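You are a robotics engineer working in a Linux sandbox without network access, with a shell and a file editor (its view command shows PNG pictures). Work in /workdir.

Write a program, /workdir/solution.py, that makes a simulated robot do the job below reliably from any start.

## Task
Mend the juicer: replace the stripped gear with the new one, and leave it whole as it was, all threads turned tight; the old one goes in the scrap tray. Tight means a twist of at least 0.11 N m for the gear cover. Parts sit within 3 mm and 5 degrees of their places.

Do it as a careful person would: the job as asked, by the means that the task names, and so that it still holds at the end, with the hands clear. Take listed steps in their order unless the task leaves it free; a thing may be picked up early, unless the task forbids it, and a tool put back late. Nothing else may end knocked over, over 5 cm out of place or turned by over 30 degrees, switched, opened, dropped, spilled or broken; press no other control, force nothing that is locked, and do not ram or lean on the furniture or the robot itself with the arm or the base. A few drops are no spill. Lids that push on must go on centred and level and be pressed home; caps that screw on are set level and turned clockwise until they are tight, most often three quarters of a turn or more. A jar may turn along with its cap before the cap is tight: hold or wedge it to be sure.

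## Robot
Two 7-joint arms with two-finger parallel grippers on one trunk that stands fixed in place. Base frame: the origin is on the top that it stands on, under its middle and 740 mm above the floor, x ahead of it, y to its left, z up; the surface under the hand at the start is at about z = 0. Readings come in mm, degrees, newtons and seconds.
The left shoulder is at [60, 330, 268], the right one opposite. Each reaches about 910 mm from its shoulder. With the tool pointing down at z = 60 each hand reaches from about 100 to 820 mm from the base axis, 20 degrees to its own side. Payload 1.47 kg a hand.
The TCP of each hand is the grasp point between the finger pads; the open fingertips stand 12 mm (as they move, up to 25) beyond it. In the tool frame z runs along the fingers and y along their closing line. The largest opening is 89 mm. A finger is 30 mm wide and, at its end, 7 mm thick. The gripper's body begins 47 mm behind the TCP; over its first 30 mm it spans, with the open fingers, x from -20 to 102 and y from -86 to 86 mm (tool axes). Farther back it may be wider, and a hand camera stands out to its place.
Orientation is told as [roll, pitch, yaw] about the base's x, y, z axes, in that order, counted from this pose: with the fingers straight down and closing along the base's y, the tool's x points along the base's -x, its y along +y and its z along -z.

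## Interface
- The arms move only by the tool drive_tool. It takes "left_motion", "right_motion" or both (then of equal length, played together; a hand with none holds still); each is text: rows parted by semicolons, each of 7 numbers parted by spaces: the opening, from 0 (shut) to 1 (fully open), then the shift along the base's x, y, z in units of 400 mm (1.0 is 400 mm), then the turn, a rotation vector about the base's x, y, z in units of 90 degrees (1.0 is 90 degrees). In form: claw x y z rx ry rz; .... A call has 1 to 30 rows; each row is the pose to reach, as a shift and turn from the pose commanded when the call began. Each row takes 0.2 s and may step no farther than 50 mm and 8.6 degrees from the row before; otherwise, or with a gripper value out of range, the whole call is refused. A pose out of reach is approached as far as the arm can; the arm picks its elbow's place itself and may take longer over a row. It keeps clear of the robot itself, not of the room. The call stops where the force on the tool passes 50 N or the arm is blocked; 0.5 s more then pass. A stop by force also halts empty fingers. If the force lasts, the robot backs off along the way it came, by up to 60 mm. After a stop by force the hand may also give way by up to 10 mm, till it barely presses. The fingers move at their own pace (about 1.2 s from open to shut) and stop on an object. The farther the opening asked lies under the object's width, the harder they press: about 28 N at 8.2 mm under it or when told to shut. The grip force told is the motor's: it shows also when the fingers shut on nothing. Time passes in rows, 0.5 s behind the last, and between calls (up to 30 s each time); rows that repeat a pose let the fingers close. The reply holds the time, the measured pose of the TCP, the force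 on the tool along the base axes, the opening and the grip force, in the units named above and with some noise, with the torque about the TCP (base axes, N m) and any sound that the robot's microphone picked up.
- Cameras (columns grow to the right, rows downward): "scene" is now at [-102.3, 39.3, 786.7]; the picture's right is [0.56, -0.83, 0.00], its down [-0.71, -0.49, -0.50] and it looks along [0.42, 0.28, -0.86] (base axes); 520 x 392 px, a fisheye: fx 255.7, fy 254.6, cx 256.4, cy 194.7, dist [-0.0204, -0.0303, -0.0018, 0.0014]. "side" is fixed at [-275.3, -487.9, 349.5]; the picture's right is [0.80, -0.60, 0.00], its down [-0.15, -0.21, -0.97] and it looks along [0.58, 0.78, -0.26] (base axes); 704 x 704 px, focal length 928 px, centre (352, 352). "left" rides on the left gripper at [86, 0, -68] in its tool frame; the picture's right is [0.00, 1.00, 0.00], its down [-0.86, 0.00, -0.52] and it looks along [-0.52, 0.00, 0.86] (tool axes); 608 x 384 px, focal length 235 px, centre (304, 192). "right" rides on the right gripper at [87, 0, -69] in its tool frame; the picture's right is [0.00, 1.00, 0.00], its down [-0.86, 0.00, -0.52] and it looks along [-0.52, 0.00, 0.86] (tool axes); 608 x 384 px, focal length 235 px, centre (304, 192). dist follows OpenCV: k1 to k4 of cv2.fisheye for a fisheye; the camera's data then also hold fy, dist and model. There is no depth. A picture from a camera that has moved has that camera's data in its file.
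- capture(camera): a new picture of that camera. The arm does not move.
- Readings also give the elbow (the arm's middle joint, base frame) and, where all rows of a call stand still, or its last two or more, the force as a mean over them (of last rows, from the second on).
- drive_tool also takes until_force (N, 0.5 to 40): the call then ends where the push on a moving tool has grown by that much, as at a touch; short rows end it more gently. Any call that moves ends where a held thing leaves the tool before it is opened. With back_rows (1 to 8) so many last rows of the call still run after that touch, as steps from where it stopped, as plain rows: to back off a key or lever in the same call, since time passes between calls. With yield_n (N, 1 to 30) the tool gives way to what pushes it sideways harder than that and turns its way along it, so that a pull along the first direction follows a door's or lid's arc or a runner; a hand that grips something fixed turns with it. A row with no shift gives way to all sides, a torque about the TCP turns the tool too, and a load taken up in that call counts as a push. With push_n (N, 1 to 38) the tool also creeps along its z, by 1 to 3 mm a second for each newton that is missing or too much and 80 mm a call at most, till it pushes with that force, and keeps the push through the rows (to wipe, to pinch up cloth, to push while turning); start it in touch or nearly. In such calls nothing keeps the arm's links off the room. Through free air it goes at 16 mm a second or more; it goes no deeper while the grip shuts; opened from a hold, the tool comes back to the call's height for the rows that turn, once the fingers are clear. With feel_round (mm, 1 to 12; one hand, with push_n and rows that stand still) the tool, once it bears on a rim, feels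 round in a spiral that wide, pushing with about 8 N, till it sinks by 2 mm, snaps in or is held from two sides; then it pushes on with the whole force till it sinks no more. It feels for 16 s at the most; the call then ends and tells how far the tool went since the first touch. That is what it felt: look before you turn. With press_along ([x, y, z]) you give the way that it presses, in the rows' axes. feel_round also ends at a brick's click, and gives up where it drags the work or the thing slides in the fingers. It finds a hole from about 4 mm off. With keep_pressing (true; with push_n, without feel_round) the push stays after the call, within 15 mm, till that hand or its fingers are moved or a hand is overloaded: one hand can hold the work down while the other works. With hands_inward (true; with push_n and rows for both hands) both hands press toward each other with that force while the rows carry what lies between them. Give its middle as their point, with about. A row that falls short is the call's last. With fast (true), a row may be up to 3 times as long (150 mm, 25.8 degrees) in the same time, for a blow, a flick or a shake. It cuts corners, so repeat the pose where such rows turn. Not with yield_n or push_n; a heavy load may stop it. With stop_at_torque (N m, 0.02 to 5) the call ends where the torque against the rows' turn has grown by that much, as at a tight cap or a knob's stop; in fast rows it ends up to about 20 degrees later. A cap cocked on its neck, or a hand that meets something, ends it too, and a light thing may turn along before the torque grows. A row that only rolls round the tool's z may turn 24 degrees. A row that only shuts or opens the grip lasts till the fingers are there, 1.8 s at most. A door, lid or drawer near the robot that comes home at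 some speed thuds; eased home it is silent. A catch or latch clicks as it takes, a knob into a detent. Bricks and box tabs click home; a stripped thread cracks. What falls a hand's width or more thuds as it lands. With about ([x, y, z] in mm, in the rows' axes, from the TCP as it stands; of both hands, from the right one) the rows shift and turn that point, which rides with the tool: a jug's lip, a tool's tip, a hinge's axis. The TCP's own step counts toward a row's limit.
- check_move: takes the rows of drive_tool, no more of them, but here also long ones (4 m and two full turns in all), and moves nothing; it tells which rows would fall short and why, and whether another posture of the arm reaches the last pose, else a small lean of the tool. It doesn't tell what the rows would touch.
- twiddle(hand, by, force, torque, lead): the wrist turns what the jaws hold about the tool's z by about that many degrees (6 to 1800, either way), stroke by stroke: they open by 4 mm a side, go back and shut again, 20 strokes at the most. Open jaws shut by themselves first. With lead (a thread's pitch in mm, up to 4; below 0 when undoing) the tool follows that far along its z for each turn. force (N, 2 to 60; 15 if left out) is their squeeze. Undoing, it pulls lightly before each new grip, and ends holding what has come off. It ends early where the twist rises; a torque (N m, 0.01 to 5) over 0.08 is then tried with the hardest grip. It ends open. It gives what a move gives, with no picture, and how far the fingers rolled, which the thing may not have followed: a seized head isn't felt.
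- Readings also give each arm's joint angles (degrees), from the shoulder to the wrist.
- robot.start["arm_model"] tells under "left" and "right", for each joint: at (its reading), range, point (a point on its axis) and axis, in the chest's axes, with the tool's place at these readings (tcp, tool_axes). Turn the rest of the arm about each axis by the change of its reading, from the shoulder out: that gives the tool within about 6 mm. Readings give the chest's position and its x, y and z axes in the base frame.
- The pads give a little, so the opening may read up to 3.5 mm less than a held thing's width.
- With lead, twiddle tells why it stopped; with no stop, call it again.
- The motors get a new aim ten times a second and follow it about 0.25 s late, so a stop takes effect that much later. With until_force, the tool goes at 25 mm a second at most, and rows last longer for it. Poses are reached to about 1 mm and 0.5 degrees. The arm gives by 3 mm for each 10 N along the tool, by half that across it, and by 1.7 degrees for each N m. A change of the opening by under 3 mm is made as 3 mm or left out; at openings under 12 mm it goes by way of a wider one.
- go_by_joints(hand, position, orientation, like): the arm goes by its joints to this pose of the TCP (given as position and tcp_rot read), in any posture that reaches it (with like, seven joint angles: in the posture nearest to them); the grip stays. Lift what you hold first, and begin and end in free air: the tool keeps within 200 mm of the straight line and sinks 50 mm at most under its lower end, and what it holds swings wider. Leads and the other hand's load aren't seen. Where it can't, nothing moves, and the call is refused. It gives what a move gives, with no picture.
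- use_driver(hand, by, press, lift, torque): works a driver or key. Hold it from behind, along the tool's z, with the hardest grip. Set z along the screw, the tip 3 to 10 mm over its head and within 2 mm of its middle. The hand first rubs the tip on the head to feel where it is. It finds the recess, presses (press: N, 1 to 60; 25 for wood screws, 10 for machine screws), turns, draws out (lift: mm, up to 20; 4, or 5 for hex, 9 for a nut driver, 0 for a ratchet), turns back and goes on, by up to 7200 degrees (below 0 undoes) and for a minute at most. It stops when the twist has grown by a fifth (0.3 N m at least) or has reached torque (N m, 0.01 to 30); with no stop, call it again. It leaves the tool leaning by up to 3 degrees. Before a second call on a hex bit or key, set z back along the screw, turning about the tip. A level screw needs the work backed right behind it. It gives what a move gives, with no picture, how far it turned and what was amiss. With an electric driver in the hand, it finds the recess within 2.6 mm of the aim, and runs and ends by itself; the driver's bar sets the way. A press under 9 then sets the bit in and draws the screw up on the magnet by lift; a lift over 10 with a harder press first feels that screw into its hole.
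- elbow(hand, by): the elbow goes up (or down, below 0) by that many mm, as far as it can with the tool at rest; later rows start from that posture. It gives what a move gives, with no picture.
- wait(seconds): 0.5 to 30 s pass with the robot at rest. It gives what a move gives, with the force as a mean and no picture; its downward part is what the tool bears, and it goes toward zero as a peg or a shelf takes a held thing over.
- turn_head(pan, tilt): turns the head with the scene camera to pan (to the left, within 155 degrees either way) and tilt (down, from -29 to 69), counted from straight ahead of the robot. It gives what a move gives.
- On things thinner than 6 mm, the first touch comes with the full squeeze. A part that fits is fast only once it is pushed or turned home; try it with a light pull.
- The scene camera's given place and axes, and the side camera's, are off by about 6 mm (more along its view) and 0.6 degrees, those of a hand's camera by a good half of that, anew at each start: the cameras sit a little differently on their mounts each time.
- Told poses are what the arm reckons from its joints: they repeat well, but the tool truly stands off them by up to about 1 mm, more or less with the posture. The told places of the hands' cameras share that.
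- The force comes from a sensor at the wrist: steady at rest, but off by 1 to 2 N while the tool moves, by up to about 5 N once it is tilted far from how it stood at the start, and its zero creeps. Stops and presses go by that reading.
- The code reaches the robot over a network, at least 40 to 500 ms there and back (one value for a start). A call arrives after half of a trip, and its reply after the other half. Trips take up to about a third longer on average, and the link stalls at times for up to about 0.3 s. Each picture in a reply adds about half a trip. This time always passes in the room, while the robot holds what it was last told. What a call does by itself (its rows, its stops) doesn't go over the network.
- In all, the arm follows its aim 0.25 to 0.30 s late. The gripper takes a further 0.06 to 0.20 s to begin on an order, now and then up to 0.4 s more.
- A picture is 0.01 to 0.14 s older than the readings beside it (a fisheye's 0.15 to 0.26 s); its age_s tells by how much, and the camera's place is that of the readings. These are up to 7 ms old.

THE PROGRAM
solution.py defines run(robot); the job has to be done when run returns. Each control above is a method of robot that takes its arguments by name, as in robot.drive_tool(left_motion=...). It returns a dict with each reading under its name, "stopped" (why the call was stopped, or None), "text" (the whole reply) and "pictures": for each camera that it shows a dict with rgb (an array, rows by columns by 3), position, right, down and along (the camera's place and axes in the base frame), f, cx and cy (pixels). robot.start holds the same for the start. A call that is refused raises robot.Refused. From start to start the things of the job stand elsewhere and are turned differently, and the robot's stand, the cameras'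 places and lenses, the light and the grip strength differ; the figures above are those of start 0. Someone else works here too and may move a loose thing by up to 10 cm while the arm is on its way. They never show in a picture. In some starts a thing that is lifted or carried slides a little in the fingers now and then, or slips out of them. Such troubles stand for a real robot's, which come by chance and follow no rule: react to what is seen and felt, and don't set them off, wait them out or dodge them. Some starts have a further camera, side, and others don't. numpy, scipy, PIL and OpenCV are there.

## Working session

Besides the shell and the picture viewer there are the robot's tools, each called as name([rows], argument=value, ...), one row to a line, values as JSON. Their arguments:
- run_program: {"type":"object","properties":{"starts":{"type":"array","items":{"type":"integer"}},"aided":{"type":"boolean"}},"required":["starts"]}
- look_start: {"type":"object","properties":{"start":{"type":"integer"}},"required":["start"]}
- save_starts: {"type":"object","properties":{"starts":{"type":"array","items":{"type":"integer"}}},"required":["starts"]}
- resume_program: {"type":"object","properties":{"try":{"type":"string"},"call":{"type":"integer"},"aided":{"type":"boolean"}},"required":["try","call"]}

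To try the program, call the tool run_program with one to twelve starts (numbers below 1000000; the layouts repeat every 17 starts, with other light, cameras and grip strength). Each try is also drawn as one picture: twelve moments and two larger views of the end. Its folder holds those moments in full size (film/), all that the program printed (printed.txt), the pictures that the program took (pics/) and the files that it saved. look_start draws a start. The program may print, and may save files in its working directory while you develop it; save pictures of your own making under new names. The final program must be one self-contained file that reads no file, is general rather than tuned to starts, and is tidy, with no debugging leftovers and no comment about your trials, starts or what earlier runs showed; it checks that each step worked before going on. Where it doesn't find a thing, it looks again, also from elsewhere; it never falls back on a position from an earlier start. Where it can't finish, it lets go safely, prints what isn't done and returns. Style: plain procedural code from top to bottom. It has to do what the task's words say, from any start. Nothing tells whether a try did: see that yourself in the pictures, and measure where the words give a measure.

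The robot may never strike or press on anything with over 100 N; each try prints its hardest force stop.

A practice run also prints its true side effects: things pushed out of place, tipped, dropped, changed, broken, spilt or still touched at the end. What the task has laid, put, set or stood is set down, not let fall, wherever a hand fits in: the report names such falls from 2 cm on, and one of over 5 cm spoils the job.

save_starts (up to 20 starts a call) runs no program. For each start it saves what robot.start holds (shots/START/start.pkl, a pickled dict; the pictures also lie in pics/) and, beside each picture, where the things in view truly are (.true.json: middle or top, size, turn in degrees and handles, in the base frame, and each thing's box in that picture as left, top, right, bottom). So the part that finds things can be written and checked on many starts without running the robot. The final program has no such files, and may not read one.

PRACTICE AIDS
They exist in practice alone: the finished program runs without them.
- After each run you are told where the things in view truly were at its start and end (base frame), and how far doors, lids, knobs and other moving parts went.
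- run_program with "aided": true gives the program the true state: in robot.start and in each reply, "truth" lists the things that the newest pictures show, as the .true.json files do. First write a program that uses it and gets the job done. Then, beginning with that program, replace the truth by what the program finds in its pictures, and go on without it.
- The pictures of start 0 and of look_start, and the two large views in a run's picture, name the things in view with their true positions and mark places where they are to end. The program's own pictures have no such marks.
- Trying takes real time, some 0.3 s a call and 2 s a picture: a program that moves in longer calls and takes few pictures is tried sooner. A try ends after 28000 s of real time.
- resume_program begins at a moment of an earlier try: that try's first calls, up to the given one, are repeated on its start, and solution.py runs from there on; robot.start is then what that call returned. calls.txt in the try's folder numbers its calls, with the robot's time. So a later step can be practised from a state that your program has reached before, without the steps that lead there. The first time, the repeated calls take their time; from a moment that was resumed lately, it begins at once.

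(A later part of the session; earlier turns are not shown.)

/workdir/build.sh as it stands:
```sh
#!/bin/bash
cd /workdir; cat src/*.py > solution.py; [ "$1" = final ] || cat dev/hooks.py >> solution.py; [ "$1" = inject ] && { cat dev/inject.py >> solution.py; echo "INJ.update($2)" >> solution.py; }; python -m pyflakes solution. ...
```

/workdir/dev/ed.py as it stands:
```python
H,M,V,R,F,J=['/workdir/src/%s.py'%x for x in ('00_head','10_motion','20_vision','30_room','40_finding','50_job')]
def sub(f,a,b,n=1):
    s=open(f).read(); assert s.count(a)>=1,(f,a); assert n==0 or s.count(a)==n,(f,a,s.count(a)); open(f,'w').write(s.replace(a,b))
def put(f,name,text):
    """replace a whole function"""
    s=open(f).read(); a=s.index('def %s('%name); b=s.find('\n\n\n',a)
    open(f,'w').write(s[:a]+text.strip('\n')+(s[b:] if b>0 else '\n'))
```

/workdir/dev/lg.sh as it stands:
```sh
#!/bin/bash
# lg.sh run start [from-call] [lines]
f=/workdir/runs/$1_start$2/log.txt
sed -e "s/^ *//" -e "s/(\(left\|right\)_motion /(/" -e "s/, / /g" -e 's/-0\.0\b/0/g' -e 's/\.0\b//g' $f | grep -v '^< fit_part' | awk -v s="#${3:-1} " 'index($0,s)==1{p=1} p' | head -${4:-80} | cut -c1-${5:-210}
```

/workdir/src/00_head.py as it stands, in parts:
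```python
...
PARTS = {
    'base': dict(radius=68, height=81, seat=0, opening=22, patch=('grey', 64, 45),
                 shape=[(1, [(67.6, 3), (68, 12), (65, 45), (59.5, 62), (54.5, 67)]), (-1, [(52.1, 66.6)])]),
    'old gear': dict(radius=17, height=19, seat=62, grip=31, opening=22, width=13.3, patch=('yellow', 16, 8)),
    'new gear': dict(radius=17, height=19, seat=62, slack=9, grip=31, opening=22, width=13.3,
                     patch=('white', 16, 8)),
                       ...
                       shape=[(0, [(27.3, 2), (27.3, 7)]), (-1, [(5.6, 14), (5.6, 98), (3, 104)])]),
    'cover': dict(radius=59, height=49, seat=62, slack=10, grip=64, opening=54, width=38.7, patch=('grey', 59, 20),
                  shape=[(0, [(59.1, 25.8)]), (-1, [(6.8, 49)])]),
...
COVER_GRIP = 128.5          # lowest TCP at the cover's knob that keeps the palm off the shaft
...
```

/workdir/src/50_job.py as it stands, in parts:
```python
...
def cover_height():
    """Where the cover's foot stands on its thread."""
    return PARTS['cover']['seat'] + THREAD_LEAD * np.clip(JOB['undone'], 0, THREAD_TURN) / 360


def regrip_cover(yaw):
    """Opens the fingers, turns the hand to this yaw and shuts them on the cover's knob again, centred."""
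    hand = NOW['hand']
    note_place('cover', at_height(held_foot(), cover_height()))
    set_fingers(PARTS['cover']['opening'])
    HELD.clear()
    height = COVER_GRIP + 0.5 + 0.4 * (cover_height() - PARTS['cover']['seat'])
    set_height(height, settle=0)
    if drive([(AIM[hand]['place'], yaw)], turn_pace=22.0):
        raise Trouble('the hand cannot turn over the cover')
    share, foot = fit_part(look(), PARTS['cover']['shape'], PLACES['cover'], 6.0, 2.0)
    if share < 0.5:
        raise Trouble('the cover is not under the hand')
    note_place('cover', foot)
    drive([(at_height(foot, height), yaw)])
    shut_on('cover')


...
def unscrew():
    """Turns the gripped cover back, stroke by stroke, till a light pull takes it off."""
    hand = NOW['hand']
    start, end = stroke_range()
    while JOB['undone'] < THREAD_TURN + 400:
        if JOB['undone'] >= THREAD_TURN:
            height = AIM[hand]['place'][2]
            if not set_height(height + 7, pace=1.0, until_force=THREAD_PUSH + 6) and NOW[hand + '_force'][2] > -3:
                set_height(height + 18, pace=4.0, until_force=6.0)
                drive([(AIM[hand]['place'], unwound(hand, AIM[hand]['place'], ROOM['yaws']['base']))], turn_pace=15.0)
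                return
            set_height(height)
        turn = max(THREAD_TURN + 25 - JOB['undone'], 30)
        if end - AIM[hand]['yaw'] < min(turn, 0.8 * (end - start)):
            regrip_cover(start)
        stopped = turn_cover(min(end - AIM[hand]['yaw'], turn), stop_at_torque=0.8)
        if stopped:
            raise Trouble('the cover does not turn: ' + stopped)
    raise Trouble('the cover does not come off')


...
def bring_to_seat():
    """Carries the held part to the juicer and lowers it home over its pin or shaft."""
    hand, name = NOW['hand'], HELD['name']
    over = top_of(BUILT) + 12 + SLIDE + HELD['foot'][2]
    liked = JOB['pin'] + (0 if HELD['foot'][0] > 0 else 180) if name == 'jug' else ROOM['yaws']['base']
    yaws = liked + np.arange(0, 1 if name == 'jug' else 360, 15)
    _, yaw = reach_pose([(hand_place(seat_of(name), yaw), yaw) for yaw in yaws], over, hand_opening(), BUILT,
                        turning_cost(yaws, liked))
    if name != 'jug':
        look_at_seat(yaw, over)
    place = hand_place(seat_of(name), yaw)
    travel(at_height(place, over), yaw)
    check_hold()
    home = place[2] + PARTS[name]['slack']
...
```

View /workdir/runs/043_start219/film.png

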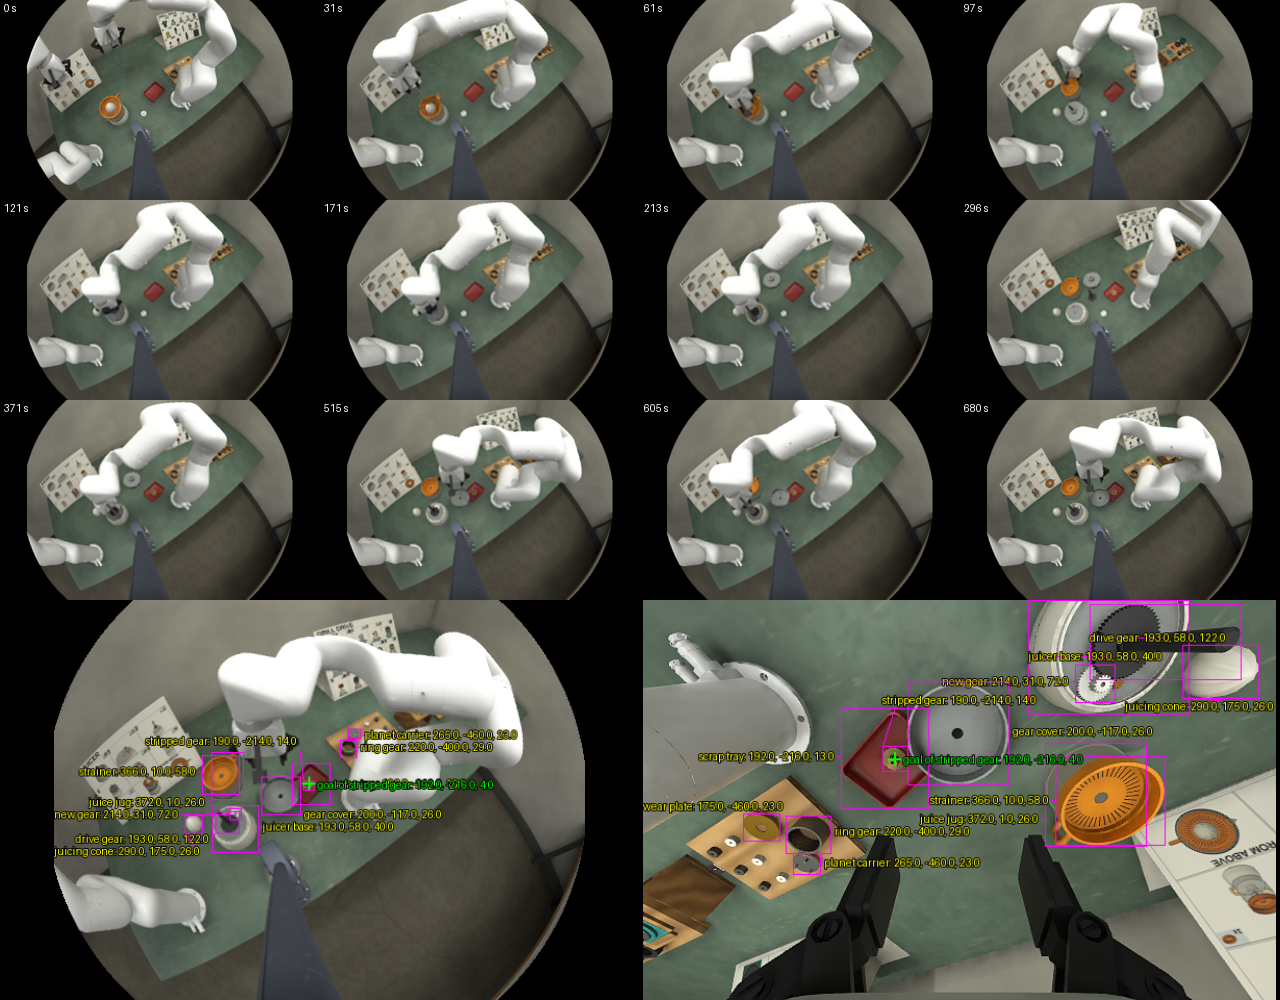

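View /workdir/runs/043_start222/film.png

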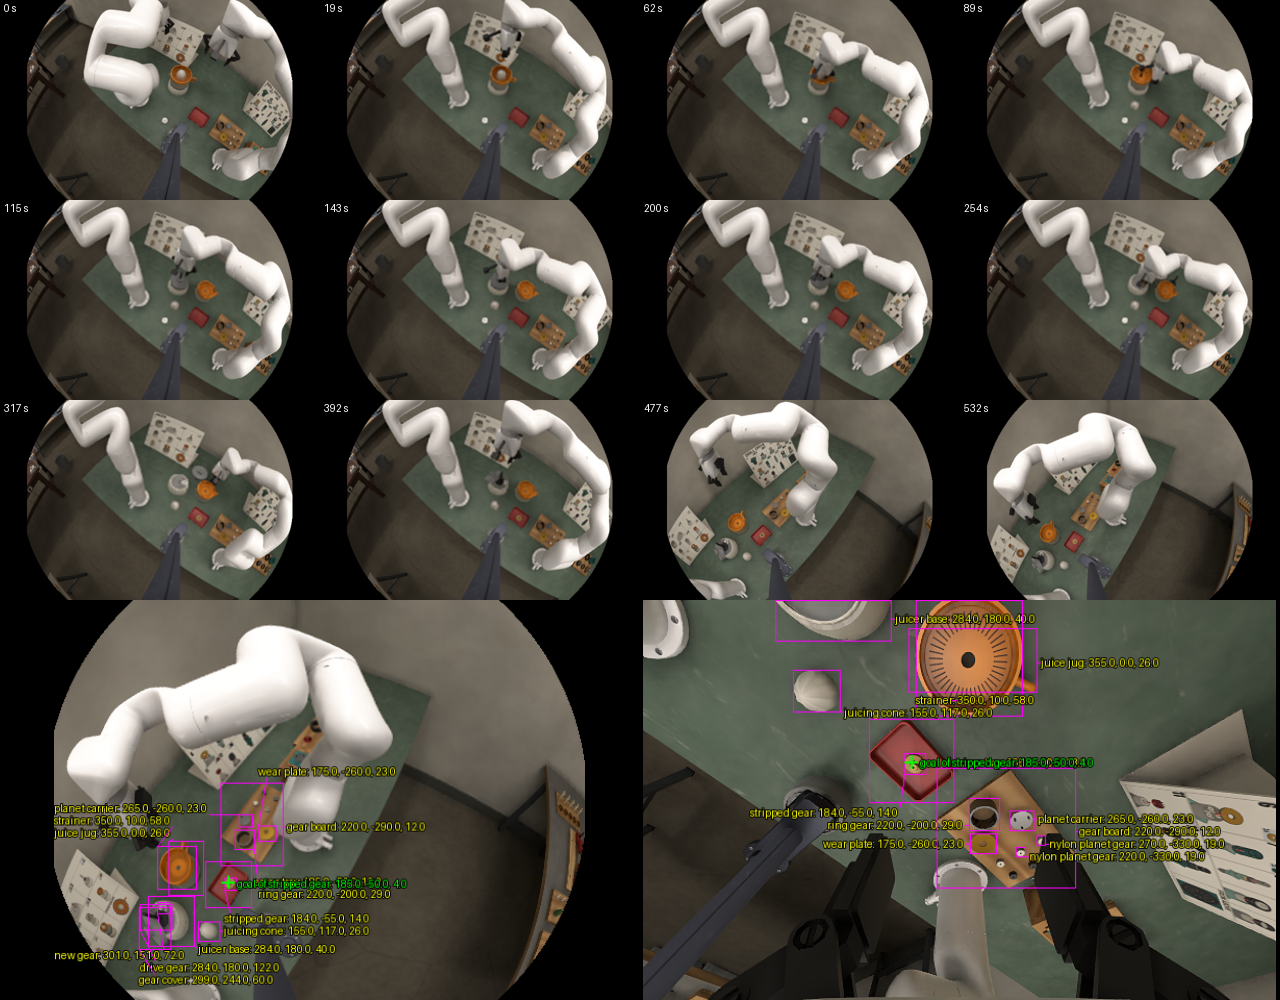

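```bash
cd /workdir; cp solution.py dev/final_043.py; for s in 219 222; do echo == $s; awk '$1>185 && $1<262' runs/043_start$s/calls.txt | awk '{printf "%s %s %s; ", $1,$2,substr($4,1,5)}'; echo; ls runs/043_start$s/pics | tr '\n' ' ' | sed 's/\.png//g; s/[0-9a-z_]*\.json //g'; echo; done
```

```text
== 219
186 316.3 drive; 187 317.9 drive; 188 318.1 check; 189 318.3 check; 190 324.4 drive; 191 324.6 captu; 192 326.2 drive; 193 330.3 drive; 194 332.3 drive; 195 333.4 drive; 196 336.8 drive; 197 337.9 drive; 198 339.2 drive; 199 340.8 drive; 200 342.5 drive; 201 342.7 check; 202 344.2 drive; 203 344.5 captu; 204 345.0 check; 205 346.8 drive; 206 346.9 captu; 207 347.5 check; 208 350.8 drive; 209 351.0 captu; 210 352.7 drive; 211 356.4 drive; 212 358.6 drive; 213 360.1 drive; 214 360.3 check; 215 360.5 check; 216 365.3 drive; 217 365.4 captu; 218 367.1 drive; 219 371.0 drive; 220 372.9 drive; 221 374.0 drive; 222 376.0 drive; 223 377.9 drive; 224 378.1 check; 225 379.2 drive; 226 379.4 captu; 227 380.0 check; 228 382.8 drive; 229 383.0 captu; 230 384.6 drive; 231 385.9 drive; 232 387.6 drive; 233 389.2 drive; 234 389.4 check; 235 389.6 check; 236 393.3 drive; 237 393.6 captu; 238 395.2 drive; 239 397.2 drive; 240 398.9 drive; 241 400.1 drive; 242 401.4 drive; 243 401.8 captu; 244 402.5 check; 245 405.6 drive; 246 405.9 captu; 247 408.0 drive; 248 408.1 captu; 249 408.8 check; 250 410.5 drive; 251 410.7 captu; 252 412.7 drive; 253 412.9 captu; 254 413.4 check; 255 415.1 drive; 256 415.3 captu; 257 417.4 drive; 258 417.6 captu; 259 418.2 check; 260 419.9 drive; 261 420.1 captu; 
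000_left 000_right 000_scene 000_side 004_scene 007_right 010_right 012_right 015_right 017_right 020_right 024_right 029_right 034_right 037_right 052_right 057_right 074_right 077_right 089_right 108_right 127_right 153_right 156_right 170_right 178_left 180_left 183_left 185_left 187_left 189_left 192_left 203_left 210_left 218_right 227_right 240_right 243_right 247_right 255_right 265_right 268_right 277_right 283_right 286_right 288_right 291_right 293_right 297_right 299_right 302_right 304_right 308_right 311_right 313_right 316_right 318_right 323_right 326_right 329_right 332_right 334_right 337_right 339_right 342_right 345_right 348_right 350_right 354_right 357_right 360_right 363_right 365_right 368_right 371_right 374_right 381_right 384_right 387_right 390_right 392_right 396_right 398_right 402_right 405_right 407_right 410_right 413_right 416_right 424_right 427_right 430_right 433_right 440_right 443_right 446_right 449_right 451_right 454_right 456_right 459_right 462_right 465_right 467_right 471_right 474_right 478_right 481_right 483_right 486_right 493_right 496_right 499_right 502_right 510_right 513_right 516_right 519_right 521_right 524_right 531_right 535_right 537_right 
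== 222
186 317.7 check; 187 318.0 check; 188 321.2 drive; 189 321.6 captu; 190 323.4 drive; 191 327.9 drive; 192 329.6 drive; 193 331.6 drive; 194 331.9 check; 195 333.2 drive; 196 333.5 captu; 197 334.3 check; 198 336.9 drive; 199 337.2 captu; 200 339.0 drive; 201 340.5 drive; 202 342.3 drive; 203 343.9 drive; 204 344.3 check; 205 344.6 check; 206 347.3 drive; 207 348.5 drive; 208 349.8 drive; 209 351.2 drive; 210 351.5 captu; 211 352.6 check; 212 354.9 drive; 213 355.2 captu; 214 356.0 check; 215 357.2 drive; 216 357.5 captu; 217 359.7 drive; 218 360.0 captu; 219 360.9 check; 220 362.7 drive; 221 363.0 captu; 222 365.2 drive; 223 365.5 captu; 224 366.2 check; 225 368.1 drive; 226 368.4 captu; 227 370.6 drive; 228 370.9 captu; 229 371.8 check; 230 373.6 drive; 231 373.9 captu; 232 376.1 drive; 233 376.5 captu; 234 378.4 drive; 235 379.6 drive; 236 380.9 drive; 237 381.2 captu; 238 382.2 check; 239 384.0 drive; 240 384.3 captu; 241 386.6 drive; 242 386.9 captu; 243 387.6 check; 244 389.5 drive; 245 389.8 captu; 246 392.1 drive; 247 392.4 captu; 248 393.2 check; 249 395.1 drive; 250 395.4 captu; 251 397.7 drive; 252 398.0 captu; 253 398.8 check; 254 400.6 drive; 255 400.9 captu; 256 403.2 drive; 257 403.5 captu; 258 405.6 drive; 259 406.8 drive; 260 408.0 drive; 261 408.4 captu; 
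000_left 000_right 000_scene 000_side 004_scene 007_right 010_right 012_right 015_right 017_right 020_right 024_right 029_right 034_right 038_right 053_right 058_right 074_right 077_right 090_right 109_right 127_right 153_right 156_right 170_right 173_right 182_right 190_right 193_right 202_right 212_right 215_right 224_right 231_right 235_right 246_right 250_right 253_right 255_right 258_right 260_right 263_right 265_right 269_right 271_right 275_right 278_right 280_right 283_right 286_right 289_right 291_right 294_right 296_right 300_right 303_right 307_right 314_right 315_scene 322_right 329_right 336_right 337_scene 340_right 342_right 346_right 347_scene 349_scene 350_right 356_right 362_right 363_scene 373_right 376_right 378_right 383_right 
```

```bash
cd /workdir; cat dev/slides.py; python dev/slides.py '0[234]*_*' | cut -c1-150 | head -90; cat > solution.py <<'E'
import numpy as np
def run(robot):
    r=robot.start
    ex=[l for l in r['text'].split('\n') if not l.startswith(('left_','right_','chest','head'))]
    print(' | '.join(ex)[:400], r['right_position'], r['right_width'])
    for k in range(2):
        r=robot.capture(camera='right')
        for t in r.get('truth') or []:
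            if t['name']=='gear cover': print(t['centre'],t['tilt'],t['foot_top_z'], r['right_position'], r['right_width'])
E
```

```text
import sys,re,glob,numpy as np
for f in sorted(sum([glob.glob('runs/%s/log.txt'%a) for a in sys.argv[1:]],[]),key=lambda s:(s[:8],int(s.split('start')[1].split('/')[0]))):
    last={}; call=''; out=[]
    for l in open(f):
        l=l.strip()
        if l.startswith('#'): call=l.split()[0]
        if l.startswith(('> grip','> regrip')): last={}
        m=re.match(r'H (.*) in tool \[(.*)\] tilt (\S+) footz (\S+)',l)
        if m and m[1]!='juice jug':
            p=np.array(m[2].split(),float); t=float(m[3])
            if m[1] in last and (np.linalg.norm(p-last[m[1]][0])>1.9 or abs(t-last[m[1]][1])>1.5): out.append('%s %s d%s tilt %g>%g z%s'%(call,m[1],(p-last[m[1]][0]).round(0).astype(int),last[m[1]][1],t,m[4]))
            last[m[1]]=(p,t)
        if l.startswith('< screw_tight') : out.append(l[2:].replace('screw_tight  =','twist'))
        if 'feel_round' in l or 'felt' in l: out.append(call+' feel')
        m=re.match(r'T (juicer base|new gear|scrap tray) .* moved (\d+)',l)
        if m and int(m[2])>1 and (m[1]!='new gear' or int(m[2])>10): out.append(call+' '+m[1]+' moved '+m[2])
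    print(f[5:-8],'; '.join(out))
022_start19 #69 new gear d[0 2 1] tilt 0>0 z0.0; #101 strainer d[2 0 6] tilt 0>4 z55.0; #103 strainer d[-2  1  3] tilt 3>0 z44.0; #223 gear cover d[ 0
022_start22 #66 gear cover d[2 0 0] tilt 0>0 z65.0; #75 gear cover d[ 3 -1 -1] tilt 0>1 z66.0; #80 gear cover d[-1  0  4] tilt 0>0 z0.0; #130 feel; #1
022_start23 #27 juicing cone d[  13 -157  145] tilt 0>0 z0.0; #72 gear cover d[-2  1 -1] tilt 0>0 z65.0; #87 gear cover d[0 0 0] tilt 2>0 z0.0; #138 f
022_start24 #68 gear cover d[1 1 1] tilt 0>0 z64.0; #142 feel; #197 gear cover d[-1  0  3] tilt 0>0 z64.0; #206 gear cover d[-2  0  1] tilt 0>0 z63.0;
022_start25 #42 strainer d[2 0 6] tilt 0>4 z55.0; #44 strainer d[-2  1  4] tilt 4>0 z44.0; #154 drive gear d[1 0 3] tilt 1>0 z70.0; #189 gear cover d[
022_start26 #17 juicer base moved 2; #19 juicer base moved 20; #20 juicer base moved 12; #92 gear cover d[ 2  0 -1] tilt 0>0 z66.0; #94 gear cover d[-
022_start27 #138 feel; twist 0.17
022_start28 #141 feel; #158 drive gear d[1 0 4] tilt 0>0 z95.0; twist 0.18
022_start29 #79 gear cover d[ 1  1 -2] tilt 0>0 z65.0; #143 feel; #200 gear cover d[0 0 2] tilt 0>0 z64.0; #209 gear cover d[1 0 2] tilt 0>0 z63.0; tw
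022_start30 #130 feel; #177 gear cover d[2 1 1] tilt 0>0 z66.0; #186 gear cover d[2 0 2] tilt 0>0 z64.0; #195 gear cover d[2 0 2] tilt 0>0 z63.0; twis
022_start31 #131 feel; #187 gear cover d[1 0 2] tilt 0>0 z64.0; twist 0.19
022_start32 #85 gear cover d[-1  0 46] tilt 0>0 z67.0; #244 gear cover d[-2  1  3] tilt 0>0 z64.0; #253 gear cover d[-3  0  2] tilt 0>0 z63.0; #261 ju
025_start34 #43 strainer d[-24  68 226] tilt 0>0 z0.0
025_start35 #43 strainer d[-32 224 181] tilt 0>90 z-13.0; #44 strainer d[29 36 45] tilt 90>0 z3.0
025_start37 #28 juicing cone d[ 22 -22 174] tilt 0>0 z0.0; #48 strainer d[-27 -17  54] tilt 0>0 z44.0; #87 gear cover d[-2  0 -1] tilt 0>0 z65.0; #96 
025_start38 #43 strainer d[-37   5 120] tilt 0>0 z44.0; #96 gear cover d[ 50   8 143] tilt 0>0 z0.0; #116 drive gear d[ 88 -34  82] tilt 1>102 z-29.0
025_start39 #28 juicing cone d[-12   4 114] tilt 0>0 z0.0; #48 strainer d[-24  -4  53] tilt 0>0 z44.0; #89 gear cover d[-2  0  0] tilt 0>1 z66.0; #123
025_start40 #28 juicing cone d[ -1   5 179] tilt 0>125 z-24.0; #29 juicing cone d[-2 -1  1] tilt 125>127 z-24.0
025_start42 #28 juicing cone d[ 0 -5 24] tilt 0>0 z0.0; #29 juicing cone d[1 5 0] tilt 0>0 z0.0; #48 strainer d[ 17 -12 143] tilt 0>6 z38.0; #86 gear 
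025_start43 #45 strainer d[-120   79  226] tilt 0>180 z0.0
025_start44 #28 juicing cone d[-262   -2  176] tilt 0>137 z-16.0; #29 juicing cone d[ 9 -2  7] tilt 137>127 z-22.0; #64 strainer d[-311  -46  211] til
025_start45 #28 juicing cone d[-61 -64  42] tilt 0>0 z139.0; #60 strainer d[ 18 -73  72] tilt 0>44 z107.0
025_start47 #43 strainer d[-24   1  48] tilt 0>6 z39.0; #44 strainer d[ 0 -4  0] tilt 6>5 z40.0; #104 drive gear d[ 51 -16 128] tilt 0>100 z-25.0; #10
025_start48 #33 juicing cone d[-90  -3  32] tilt 0>44 z128.0; #301 drive gear d[ 73  22 240] tilt 0>102 z-31.0
026_start33 #45 strainer d[-3  1  2] tilt 2>0 z44.0; #149 feel; twist 0.19; #283 juicing cone d[-2 -2  1] tilt 0>0 z139.0
026_start36 #230 gear cover d[-1  1  2] tilt 0>0 z64.0; #239 gear cover d[-2  1  2] tilt 0>0 z63.0; twist 0.18
026_start41 #138 feel; #154 drive gear d[0 0 5] tilt 1>1 z96.0; #195 gear cover d[-1  0  3] tilt 0>0 z64.0; #204 gear cover d[-1 -1  2] tilt 0>0 z63.0
026_start46 #139 feel; #187 gear cover d[ 1 -1  1] tilt 0>0 z66.0; #205 gear cover d[1 1 2] tilt 0>0 z63.0; twist 0.19
026_start49 #214 gear cover d[-1  1  2] tilt 0>0 z64.0; #223 gear cover d[-1  2  1] tilt 0>0 z63.0; twist 0.17
026_start50 #94 gear cover d[ 1 -2  0] tilt 0>0 z67.0; twist 0.18
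026_start51 #43 strainer d[2 0 7] tilt 0>4 z55.0; #45 strainer d[-1  0  3] tilt 3>0 z44.0; #87 gear cover d[-2 -4 22] tilt 0>0 z0.0; #133 new gear mov
026_start52 #83 gear cover d[ 2 -1 -1] tilt 0>0 z67.0; #138 feel; #138 juicer base moved 7; #141 new gear d[-3  1  0] tilt 0>0 z62.0; #160 feel; #163 
026_start53 
026_start54 #192 gear cover d[1 0 2] tilt 0>0 z64.0; twist 0.17
026_start55 #43 strainer d[2 0 3] tilt 0>2 z62.0; #65 gear cover d[-2  0  2] tilt 0>0 z64.0; #74 gear cover d[ 0  0 -2] tilt 0>0 z65.0; #139 feel; #13
026_start56 #132 feel; #154 drive gear d[-2  1  0] tilt 0>0 z70.0; #190 gear cover d[2 0 1] tilt 0>0 z64.0; #199 gear cover d[ 2 -1  2] tilt 0>0 z63.0
027_start23 #28 juicing cone d[0 0 2] tilt 1>1 z16.0; #76 gear cover d[-1  1 -1] tilt 0>0 z66.0; #150 drive gear d[ 1  1 -3] tilt 0>0 z70.0; #177 gear
027_start52 #74 gear cover d[ 2  0 -2] tilt 0>0 z65.0; #157 drive gear d[ 0  0 -3] tilt 0>0 z70.0; #192 gear cover d[-2  0  3] tilt 0>0 z64.0; twist 0
027_start53 #50 new gear d[ 1 -2  0] tilt 0>0 z0.0; #178 feel; #203 drive gear d[ 2  1 -2] tilt 0>0 z70.0; #220 gear cover d[1 1 0] tilt 0>2 z65.0; #2
027_start55 #143 feel; #165 drive gear d[ 1  0 -3] tilt 0>0 z70.0; #191 gear cover d[-3  0  1] tilt 0>0 z66.0; #200 gear cover d[0 0 2] tilt 0>0 z64.0
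027_start57 #67 gear cover d[ 2  1 -1] tilt 0>0 z65.0; #76 gear cover d[3 1 0] tilt 0>0 z67.0; #133 feel; #183 gear cover d[-2  1  1] tilt 0>0 z66.0; 
027_start58 #74 gear cover d[ 1  1 -2] tilt 0>0 z65.0; #142 feel; #164 drive gear d[ 1 -2 -2] tilt 0>0 z70.0; twist 0.18; #256 juicing cone d[ 2 -2  1
027_start59 #73 gear cover d[ 0  1 -2] tilt 0>0 z65.0; #82 gear cover d[ 3 -1 -1] tilt 0>0 z67.0; #196 gear cover d[1 0 2] tilt 0>0 z64.0; #205 gear c
027_start60 #73 gear cover d[ 1 -1 -2] tilt 0>0 z65.0; #82 gear cover d[ 1 -1 -1] tilt 0>0 z66.0; #84 gear cover d[-1  0 -1] tilt 0>2 z70.0; #88 gear 
027_start61 #77 gear cover d[-2 -1 -1] tilt 0>0 z67.0; #225 new gear d[-29  -9  67] tilt 0>0 z0.0; #250 feel; #283 gear cover d[-2  1  1] tilt 0>0 z19
027_start62 #74 gear cover d[ 1  0 -2] tilt 0>0 z65.0; #157 drive gear d[ 0  0 -3] tilt 0>0 z70.0; #170 gear cover d[-2  0  0] tilt 0>0 z193.0; #183 g
027_start70 #245 gear cover d[-2 -1  1] tilt 0>0 z63.0; twist 0.17
027_start87 #126 gear cover d[ 2  0 -1] tilt 0>0 z67.0; #228 gear cover d[2 1 1] tilt 0>0 z66.0; twist 0.18
028_start52 #52 strainer d[1 0 5] tilt 0>2 z59.0; #54 strainer d[-2  1  2] tilt 2>0 z44.0; #204 gear cover d[-1  1  2] tilt 0>0 z64.0; #213 gear cover
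028_start60 #77 gear cover d[ 2  0 -2] tilt 0>0 z65.0; #189 gear cover d[-2  0  1] tilt 0>0 z66.0; #190 gear cover d[0 2 0] tilt 0>0 z65.0; #198 gear 
028_start61 #209 drive gear d[ 0  0 -3] tilt 0>0 z70.0; #224 gear cover d[-1  1  0] tilt 0>0 z205.0; #247 gear cover d[-1  0  2] tilt 0>0 z64.0; twist
028_start63 #182 drive gear d[ 0  0 -4] tilt 0>0 z70.0
028_start64 #80 gear cover d[ 2  1 -2] tilt 0>1 z66.0; #141 feel; #164 drive gear d[ 0  0 -3] tilt 0>0 z70.0; #211 gear cover d[-1 -2  1] tilt 0>0 z63
028_start65 #71 gear cover d[-2  0 -1] tilt 0>0 z65.0; #139 new gear d[0 0 6] tilt 1>0 z62.0; #180 juicer base moved 2; #199 gear cover d[0 1 2] tilt 
028_start66 #170 drive gear d[ 0  0 -4] tilt 0>0 z70.0; #197 gear cover d[1 0 2] tilt 0>0 z66.0; #215 gear cover d[1 0 2] tilt 0>0 z63.0; twist 0.18
028_start67 #87 gear cover d[  0   0 125] tilt 0>0 z67.0; #249 gear cover d[ 1 -1  2] tilt 0>0 z64.0; #256 gear cover d[2 1 2] tilt 0>0 z63.0; twist 0
028_start68 #91 gear cover d[0 0 3] tilt 0>0 z190.0; #191 gear cover d[3 0 0] tilt 0>0 z66.0; #209 gear cover d[-2  2  1] tilt 0>0 z63.0; twist 0.18; 
028_start69 #74 gear cover d[-1  1  2] tilt 0>0 z64.0; #83 gear cover d[ 0  0 -2] tilt 0>0 z65.0; #152 feel; #203 gear cover d[0 2 1] tilt 0>0 z66.0; 
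028_start71 #163 drive gear d[0 0 2] tilt 0>0 z70.0; #199 gear cover d[-2  0  2] tilt 0>0 z64.0; #208 gear cover d[-3  0  1] tilt 0>0 z63.0; twist 0.1
028_start72 #74 gear cover d[-1  0  1] tilt 0>0 z64.0; #83 gear cover d[-2 -1 -2] tilt 0>0 z65.0; twist 0.18
029_start63 #52 strainer d[1 0 4] tilt 0>2 z60.0; #54 strainer d[-2  0  2] tilt 2>0 z44.0; #83 gear cover d[ 1  1 -2] tilt 0>0 z65.0; #203 gear cover 
029_start73 #140 feel; #203 gear cover d[3 0 2] tilt 0>0 z64.0; #204 juicer base moved 2; #212 gear cover d[0 1 2] tilt 0>0 z63.0; twist 0.18; #227 ge
029_start74 #71 gear cover d[ 2  0 -2] tilt 0>0 z65.0; #80 gear cover d[2 1 0] tilt 0>0 z66.0; #141 feel; #164 drive gear d[ 0  0 -3] tilt 0>0 z70.0; 
029_start75 #201 gear cover d[0 1 2] tilt 0>0 z64.0; #210 gear cover d[0 1 2] tilt 0>0 z63.0; twist 0.17
029_start76 #68 strainer d[ 3 -1  7] tilt 0>5 z54.0; #70 strainer d[-2  0  4] tilt 4>0 z44.0; #89 gear cover d[-2  0  1] tilt 0>0 z64.0; #126 gear cov
029_start77 #153 feel; #210 gear cover d[0 0 2] tilt 0>0 z64.0; #219 gear cover d[-1 -1  2] tilt 0>0 z63.0; twist 0.16
029_start78 #142 new gear d[0 2 1] tilt 0>0 z62.0; #200 gear cover d[ 1 -1  2] tilt 0>0 z64.0; #209 gear cover d[ 2 -1  2] tilt 0>0 z63.0; twist 0.18;
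029_start79 #49 strainer d[2 0 8] tilt 0>5 z54.0; #51 strainer d[-2 -1  3] tilt 4>0 z44.0; #165 drive gear d[1 1 3] tilt 0>0 z110.0; #171 drive gear d
029_start80 #81 gear cover d[ 2  0 -1] tilt 0>0 z65.0; #90 gear cover d[2 1 0] tilt 0>1 z65.0; #91 gear cover d[-1  0  0] tilt 1>3 z69.0; #95 gear cov
029_start81 #128 new gear moved 51; #211 gear cover d[0 1 2] tilt 0>0 z64.0; twist 0.18
029_start82 #57 strainer d[ 2 -1  7] tilt 0>4 z55.0; #59 strainer d[-2  0  3] tilt 3>0 z44.0; #158 feel; #181 drive gear d[ 2  0 -1] tilt 0>0 z70.0; #
029_start84 #90 gear cover d[0 0 5] tilt 0>0 z18.0; twist 0.16; #268 juicing cone d[-1  0  6] tilt 0>0 z216.0
030_start73 #207 gear cover d[0 2 3] tilt 0>0 z65.0; #219 gear cover d[2 1 1] tilt 0>0 z63.0; twist 0.16; #270 juicing cone d[-2  0  0] tilt 0>0 z139.
030_start74 #150 feel; #173 drive gear d[ 1  1 -2] tilt 0>0 z70.0; #213 gear cover d[-1  0  2] tilt 0>0 z65.0; twist 0.18
030_start76 #80 gear cover d[ 0  1 -2] tilt 0>0 z64.0; #144 new gear moved 60; #145 new gear moved 24; #201 gear cover d[-24 105 200] tilt 0>151 z-22.
030_start83 #242 gear cover d[0 1 2] tilt 0>0 z65.0; twist 0.17; #284 strainer d[ 2 -1  6] tilt 0>3 z133.0; #285 strainer d[-3  0  3] tilt 3>0 z133.0
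030_start85 #53 strainer d[2 0 6] tilt 0>3 z44.0; #54 strainer d[-1  0  4] tilt 3>0 z44.0; #86 gear cover d[ 0 -1 -2] tilt 0>0 z64.0; #222 gear cover 
030_start86 #86 gear cover d[ 1  0 -2] tilt 0>0 z64.0; #150 new gear moved 69; #198 drive gear d[ 0  0 -3] tilt 0>0 z70.0; #225 gear cover d[-1  0  2]
030_start88 #32 juicing cone d[ 1  2 79] tilt 0>0 z0.0; #218 gear cover d[0 1 2] tilt 0>0 z65.0; twist 0.18
030_start89 #74 gear cover d[-2 -1  1] tilt 0>0 z62.0; #86 gear cover d[-1 -1 -2] tilt 0>0 z64.0; #98 gear cover d[-2 -2 -1] tilt 0>0 z66.0; #107 gear
030_start90 #89 gear cover d[0 0 0] tilt 0>2 z66.0; #95 gear cover d[10 18 22] tilt 2>0 z0.0; #114 drive gear d[ 0 -1  4] tilt 0>0 z18.0; #154 feel; #
030_start91 #198 gear cover d[ 0 -2  0] tilt 0>0 z66.0; #222 gear cover d[0 2 0] tilt 0>0 z63.0; twist 0.18; #272 juicing cone d[0 2 0] tilt 0>0 z139.
030_start92 #83 gear cover d[ 1  1 -2] tilt 0>0 z64.0; #180 drive gear d[ 0  0 -3] tilt 0>0 z70.0; #219 gear cover d[0 0 3] tilt 0>0 z65.0; #231 gear 
030_start93 #78 juicer base moved 3; #86 gear cover d[-1 -2  0] tilt 0>0 z65.0; #90 juicer base moved 2; #123 drive gear d[-1  0  1] tilt 2>0 z0.0; #2
031_start73 #162 feel; #227 gear cover d[0 0 2] tilt 0>0 z65.0; twist 0.18; #295 juicing cone d[-2  1  0] tilt 0>0 z139.0
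031_start76 #84 gear cover d[ 1  1 -2] tilt 0>0 z64.0; #100 gear cover d[ 2  1 -1] tilt 0>0 z66.0; #211 gear cover d[-3 -1  0] tilt 0>0 z66.0; #227 ge
031_start91 #142 stripped gear d[0 2 0] tilt 0>0 z4.0; #162 feel; #185 drive gear d[ 0  1 -3] tilt 0>0 z70.0; #213 gear cover d[2 0 0] tilt 0>0 z66.0;
031_start93 #221 gear cover d[1 0 2] tilt 0>0 z65.0; twist 0.19
031_start94 #68 gear cover d[1 0 2] tilt 0>0 z62.0; #84 gear cover d[ 2  1 -1] tilt 0>0 z64.0; #100 gear cover d[2 1 0] tilt 0>0 z66.0; #227 gear cove
031_start95 #227 gear cover d[-1  1  2] tilt 0>0 z65.0; twist 0.18
```

resume_program(try="043_start219", call=238, aided=true)

```text
start 219: the program crashed; ended at 396 s after 1 calls; force stops 0; side effects: press cover is still touched; picture: runs/044_start219/film.png
truly, at the start (base frame, mm): juicer base middle [193.0, 58.0, 40.0], turned -52.0 degrees; new gear middle [109.0, -83.0, 10.0], turned -84.0 degrees; juice jug middle [199.0, 49.0, 115.0], turned -52.0 degrees; strainer middle [193.0, 58.0, 147.0], turned -52.0 degrees; juicing cone middle [193.0, 58.0, 165.0], turned -52.0 degrees; gear cover middle [193.0, 58.0, 87.0], turned -52.0 degrees; press scrap top [192.0, -216.0, 4.0], turned 104.0 degrees; juicer leaflet middle [573.0, 262.0, 133.0], turned -88.0 degrees; scrap tray middle [192.0, -216.0, 13.0], turned 104.0 degrees
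truly, at the end (base frame, mm): juicer base middle [193.0, 58.0, 40.0], turned -52.0 degrees; new gear middle [214.0, 31.0, 72.0], turned 80.0 degrees; drive gear middle [193.0, 58.0, 122.0], turned 52.0 degrees; juice jug middle [372.0, 1.0, 26.0], turned -52.0 degrees; strainer middle [366.0, 10.0, 58.0], turned -52.0 degrees; juicing cone middle [290.0, 175.0, 26.0], turned -52.0 degrees; gear cover middle [193.0, 58.0, 227.0], turned 180.0 degrees; stripped gear middle [190.0, -214.0, 14.0], turned 142.0 degrees; press scrap top [192.0, -216.0, 4.0], turned 104.0 degrees; scrap tray middle [192.0, -216.0, 13.0], turned 104.0 degrees
clock: 395.2 | right joints allow a turn about the tool's z of: [340.0, -50.0] [191.8, 57.7, 268.7] 37.7
Traceback (most recent call last):
  File "solution.py", line 9, in run
    if t['name']=='gear cover': print(t['centre'],t['tilt'],t['foot_top_z'], r['right_position'], r['right_width'])
                                                                             ~^^^^^^^^^^^^^^^^^^
KeyError: 'right_position'
```

```bash
cd /workdir; cp dev/final_043.py solution.py; cat > dev/slides2.py <<'E'
import sys,re,glob,numpy as np,collections
out=collections.defaultdict(list); carries=collections.Counter(); starts=collections.defaultdict(list); n=0
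for f in sorted(sum([glob.glob('runs/%s/log.txt'%a) for a in sys.argv[1:]],[])):
    T=open(f).read()
    if 'DROP' in T: continue
    n+=1
    last={}; call=''; left=False
    for l in T.split('\n'):
        l=l.strip()
        if l.startswith('#'): call=l; 
        if l.startswith(('> grip','> regrip','> screw','> unscrew','> let_go')): last={}; on=l.startswith('> grip')
        if l.startswith('> lift'): on=True
        m=re.match(r'H (.*) in tool \[(.*)\] tilt (\S+) footz (\S+)',l)
        if m and m[1]!='juice jug' and on:
            p=np.array(m[2].split(),float)
            if m[1] not in last: carries[m[1]]+=1
            elif 'held thing left' in call: out[m[1]].append('OUT'); starts[f[5:-8]].append(m[1][-5:]+' OUT')
            elif p[2]-last[m[1]][2]>2.2 and float(m[4])>3 and 'felt' not in call and 'push_n' not in call and 'grown' not in call: out[m[1]].append('%.0f'%(p[2]-last[m[1]][2])); starts[f[5:-8]].append(m[1][-5:]+' %.0f'%(p[2]-last[m[1]][2]))
            last[m[1]]=p
print(n,'runs',carries)
for k in out: print(k,' '.join(out[k]))
for k in starts: print(k.replace('_start','s'),', '.join(starts[k]),end=' | ')
E
python dev/slides2.py '02[26-9]_*' '03[0189]_*' '04[12]_*'
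```

```text
120 runs Counter({'gear cover': 276, 'drive gear': 239, 'strainer': 237, 'juicing cone': 231, 'new gear': 130, 'stripped gear': 122})
strainer 6 OUT 6 7 3 5 7 4 4 7 8 7 7 6 6 2 OUT OUT 4 3
gear cover 3 OUT 2 OUT 5 OUT OUT 4 5 6 5 OUT 4 OUT OUT OUT OUT
juicing cone OUT 6 OUT 7 OUT 6 OUT 6
drive gear 4 5 3 4 3 8
new gear OUT
022s19 ainer 6, cover 3 | 022s22 ainer OUT | 022s23  cone OUT | 022s25 ainer 6 | 022s28  gear 4 | 026s41  gear 5 | 026s51 ainer 7, cover OUT, cover 2 | 026s55 ainer 3 | 027s61  gear OUT | 028s52 ainer 5 | 028s68 ainer 7 | 028s71 ainer 4 | 029s63 ainer 4 | 029s76 ainer 7, cover OUT | 029s79 ainer 8,  gear 3, ainer 7 | 029s82 ainer 7 | 029s84 cover 5,  cone 6 | 030s76 cover OUT | 030s83 ainer 6 | 030s85 ainer 6 | 030s88  cone OUT | 030s90 cover OUT,  gear 4 | 038s209  gear 3 | 039s108 cover 4, ainer 2,  cone 7 | 039s112 cover 5 | 039s113  cone OUT, cover 6, ainer OUT | 039s114 ainer OUT, ainer 4 | 039s119 ainer 3 | 039s120 cover 5, cover OUT | 041s127 cover 4, cover OUT, cover OUT | 041s135  gear 8, cover OUT,  cone 6 | 041s147  cone OUT,  cone 6 | 041s150 cover OUT | 
```

```bash
cd /workdir; cat > solution.py <<'E'
import numpy as np
def run(robot):
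    r=robot.start
    ex=[l for l in r['text'].split('\n') if not l.startswith(('left_','right_','chest','head'))]
    print(' | '.join(ex)[:400], r['right_position'], r['right_width'])
    robot.capture(camera='right')
E
dev/lg.sh 030 76 197 12 250; dev/lg.sh 039 120 1 900 250 | grep -B14 -A3 "held thing left" | head -30
```

```text
#197 t323.7 drive ((2)) [394.5 -34.7 64.1] [0.1 0.1 -164.9] F [0 0.1 0.8] M [0.07 0.04 -0.03] w 37.6 J7 25.4 
> lift 
#198 t325.2 drive ((4) (until_force 9.00)) [394.8 -35 82] [0.1 0.1 -164.9] F [0 -0.3 -0.4] M [0.06 -0.01 0] w 37.6 J7 25.6 
H gear cover in tool [-0.1 0.9 39] tilt 0 footz 18
> bring_to_seat 
#199 check_move every row is in reach
GAP 59 bring_to_seat 
> look_at_seat 195.10 270.10
#200 check_move every row is in reach
#201 t330.4 drive ((24)) [208.6 236.7 274.3] [0 -0.1 -164.9] F [0.5 -0.5 0.5] M [0.07 0.06 -0.01] w 0 J7 61.7 stopped in row 20 (right hand): the held thing left the tool; the commanded pose is now the measured one
H gear cover in tool [-24.6 105.8 239.3] tilt 151 footz -22
!! Trouble('the hand was stopped on its way: stopped in row 20 (right hand): the held thing left the tool; the commanded pose is now the measured one')
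#208 t306.7 drive ((4) (until_force 9.00)) [499.6 40.5 80] [-0.1 -0.1 0.2] F [0.1 0.2 -0.8] M [-0.02 0.02 0] w 37.4 J7 -115.3 
H gear cover in tool [-0.3 0.6 38] tilt 0 footz 17
> bring_to_seat 
#209 check_move every row is in reach
GAP 45 bring_to_seat 
> look_at_seat -0.10 268.50
#210 check_move every row is in reach
#211 t310.3 drive ((14)) [343.7 180.4 268.4] [0 -0.2 0.1] F [0.3 0.1 -0.6] M [0 0.05 0] w 37.4 J7 -101.4 
H gear cover in tool [-0.1 0.6 43.4] tilt 1 footz 200
#212 capture v031
< recognise base [283.9 180.4 0] = [283.1 180.6 0] err [-0.9 0.6]
< pin_direction [283.1 180.6 0] = None 
#213 t312.1 drive ((3)) [282.5 180.1 267.8] [0 -0.1 -0.1] F [-0.4 0.2 -0.7] M [-0.02 -0.05 0] w 37.4 J7 -96.4 
H gear cover in tool [-0.4 0.9 43.8] tilt 0 footz 199
#214 t313.3 drive ((30) (until_force 3.00)) [283 180.7 259.2] [0 -0.2 -0.1] F [-0.3 0.2 -0.5] M [-0.01 -0.03 0] w 0 J7 -96.1 stopped in row 4 (right hand): the held thing left the tool; the commanded pose is now the measured one
H gear cover in tool [43.5 -102.8 190] tilt 138 footz 4
!! Trouble('the cover left the fingers')
> recover cover
```

resume_program(try="043_start222", call=206, aided=true)

```text
start 222: the program ran to its end; ended at 348 s after 1 calls; force stops 0; side effects: none; picture: runs/045_start222/film.png
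truly, at the start (base frame, mm): juicer base middle [284.0, 180.0, 40.0], turned -60.0 degrees; new gear middle [43.0, 108.0, 10.0], turned 102.0 degrees; juice jug middle [289.0, 171.0, 115.0], turned -60.0 degrees; strainer middle [284.0, 180.0, 147.0], turned -60.0 degrees; juicing cone middle [284.0, 180.0, 165.0], turned -60.0 degrees; gear cover middle [284.0, 180.0, 87.0], turned -60.0 degrees; press scrap top [185.0, -50.0, 4.0], turned -90.0 degrees; juicer leaflet middle [546.0, 422.0, 133.0], turned -90.0 degrees; scrap tray middle [185.0, -50.0, 13.0], turned -90.0 degrees
truly, at the end (base frame, mm): juicer base middle [284.0, 180.0, 40.0], turned -60.0 degrees; new gear middle [301.0, 151.0, 72.0], turned 132.0 degrees; drive gear middle [284.0, 180.0, 122.0], turned -63.0 degrees; juice jug middle [355.0, 0.0, 26.0], turned -60.0 degrees; strainer middle [350.0, 10.0, 58.0], turned -60.0 degrees; juicing cone middle [155.0, 117.0, 26.0], turned -60.0 degrees; gear cover middle [299.0, 242.0, 61.0], turned 137.0 degrees; stripped gear middle [184.0, -55.0, 14.0], turned -60.0 degrees; press scrap top [185.0, -50.0, 4.0], turned -90.0 degrees; juicer leaflet middle [546.0, 422.0, 133.0], turned -90.0 degrees; scrap tray middle [185.0, -50.0, 13.0], turned -90.0 degrees
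clock: 347.3 | right joints allow a turn about the tool's z of: [290.0, -80.0] | stopped in row 10 (right hand): the held thing left the tool; the commanded pose is now the measured one [344.8, 179.7, 273.8] 0.0
```

```bash
cd /workdir; cat > /tmp/e.py <<'E'
exec(open('dev/ed.py').read())
sub(H,"slack=10, grip=64, opening=54","slack=10, grip=53, opening=54")
sub(J,'''def regrip_cover(yaw):
    """Opens the fingers, turns the hand to this yaw and shuts them on the cover's knob again, centred."""
''','''def regrip_cover(yaw, undoing=False):
    """Opens the fingers, turns the hand to this yaw and shuts them on the cover's knob again, centred and deep."""
''')
sub(J,"    height = COVER_GRIP + 0.5 + 0.4 * (cover_height() - PARTS['cover']['seat'])\n","    height = COVER_GRIP + (0 if undoing else 0.5 + 0.4 * (cover_height() - PARTS['cover']['seat']))\n")
sub(J,"            regrip_cover(start)\n","            regrip_cover(start, undoing=True)\n")
sub(J,'''    """Carries the held part to the juicer and lowers it home over its pin or shaft."""
''','''    """Carries the held part to the juicer and lowers it home over its pin or shaft.

    The cover is on its neck, a few mm over its thread, when the palm touches the top of the shaft.
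    """
''')
E
python /tmp/e.py; ./build.sh; grep -n "COVER_GRIP\|'grip'" src/*.py | cut -c1-170
```

```text
1671 solution.py
src/00_head.py:40:COVER_GRIP = 128.5          # lowest TCP at the cover's knob that keeps the palm off the shaft
src/40_finding.py:158:    lowest = COVER_GRIP if name == 'cover' and name in BUILT else 0
src/40_finding.py:159:    return max(PLACES[name][2] + PARTS[name]['grip'] + (4 if AIM[NOW['hand']]['pitch'] else 0), lowest)
src/50_job.py:175:    height = COVER_GRIP + (0 if undoing else 0.5 + 0.4 * (cover_height() - PARTS['cover']['seat']))
```

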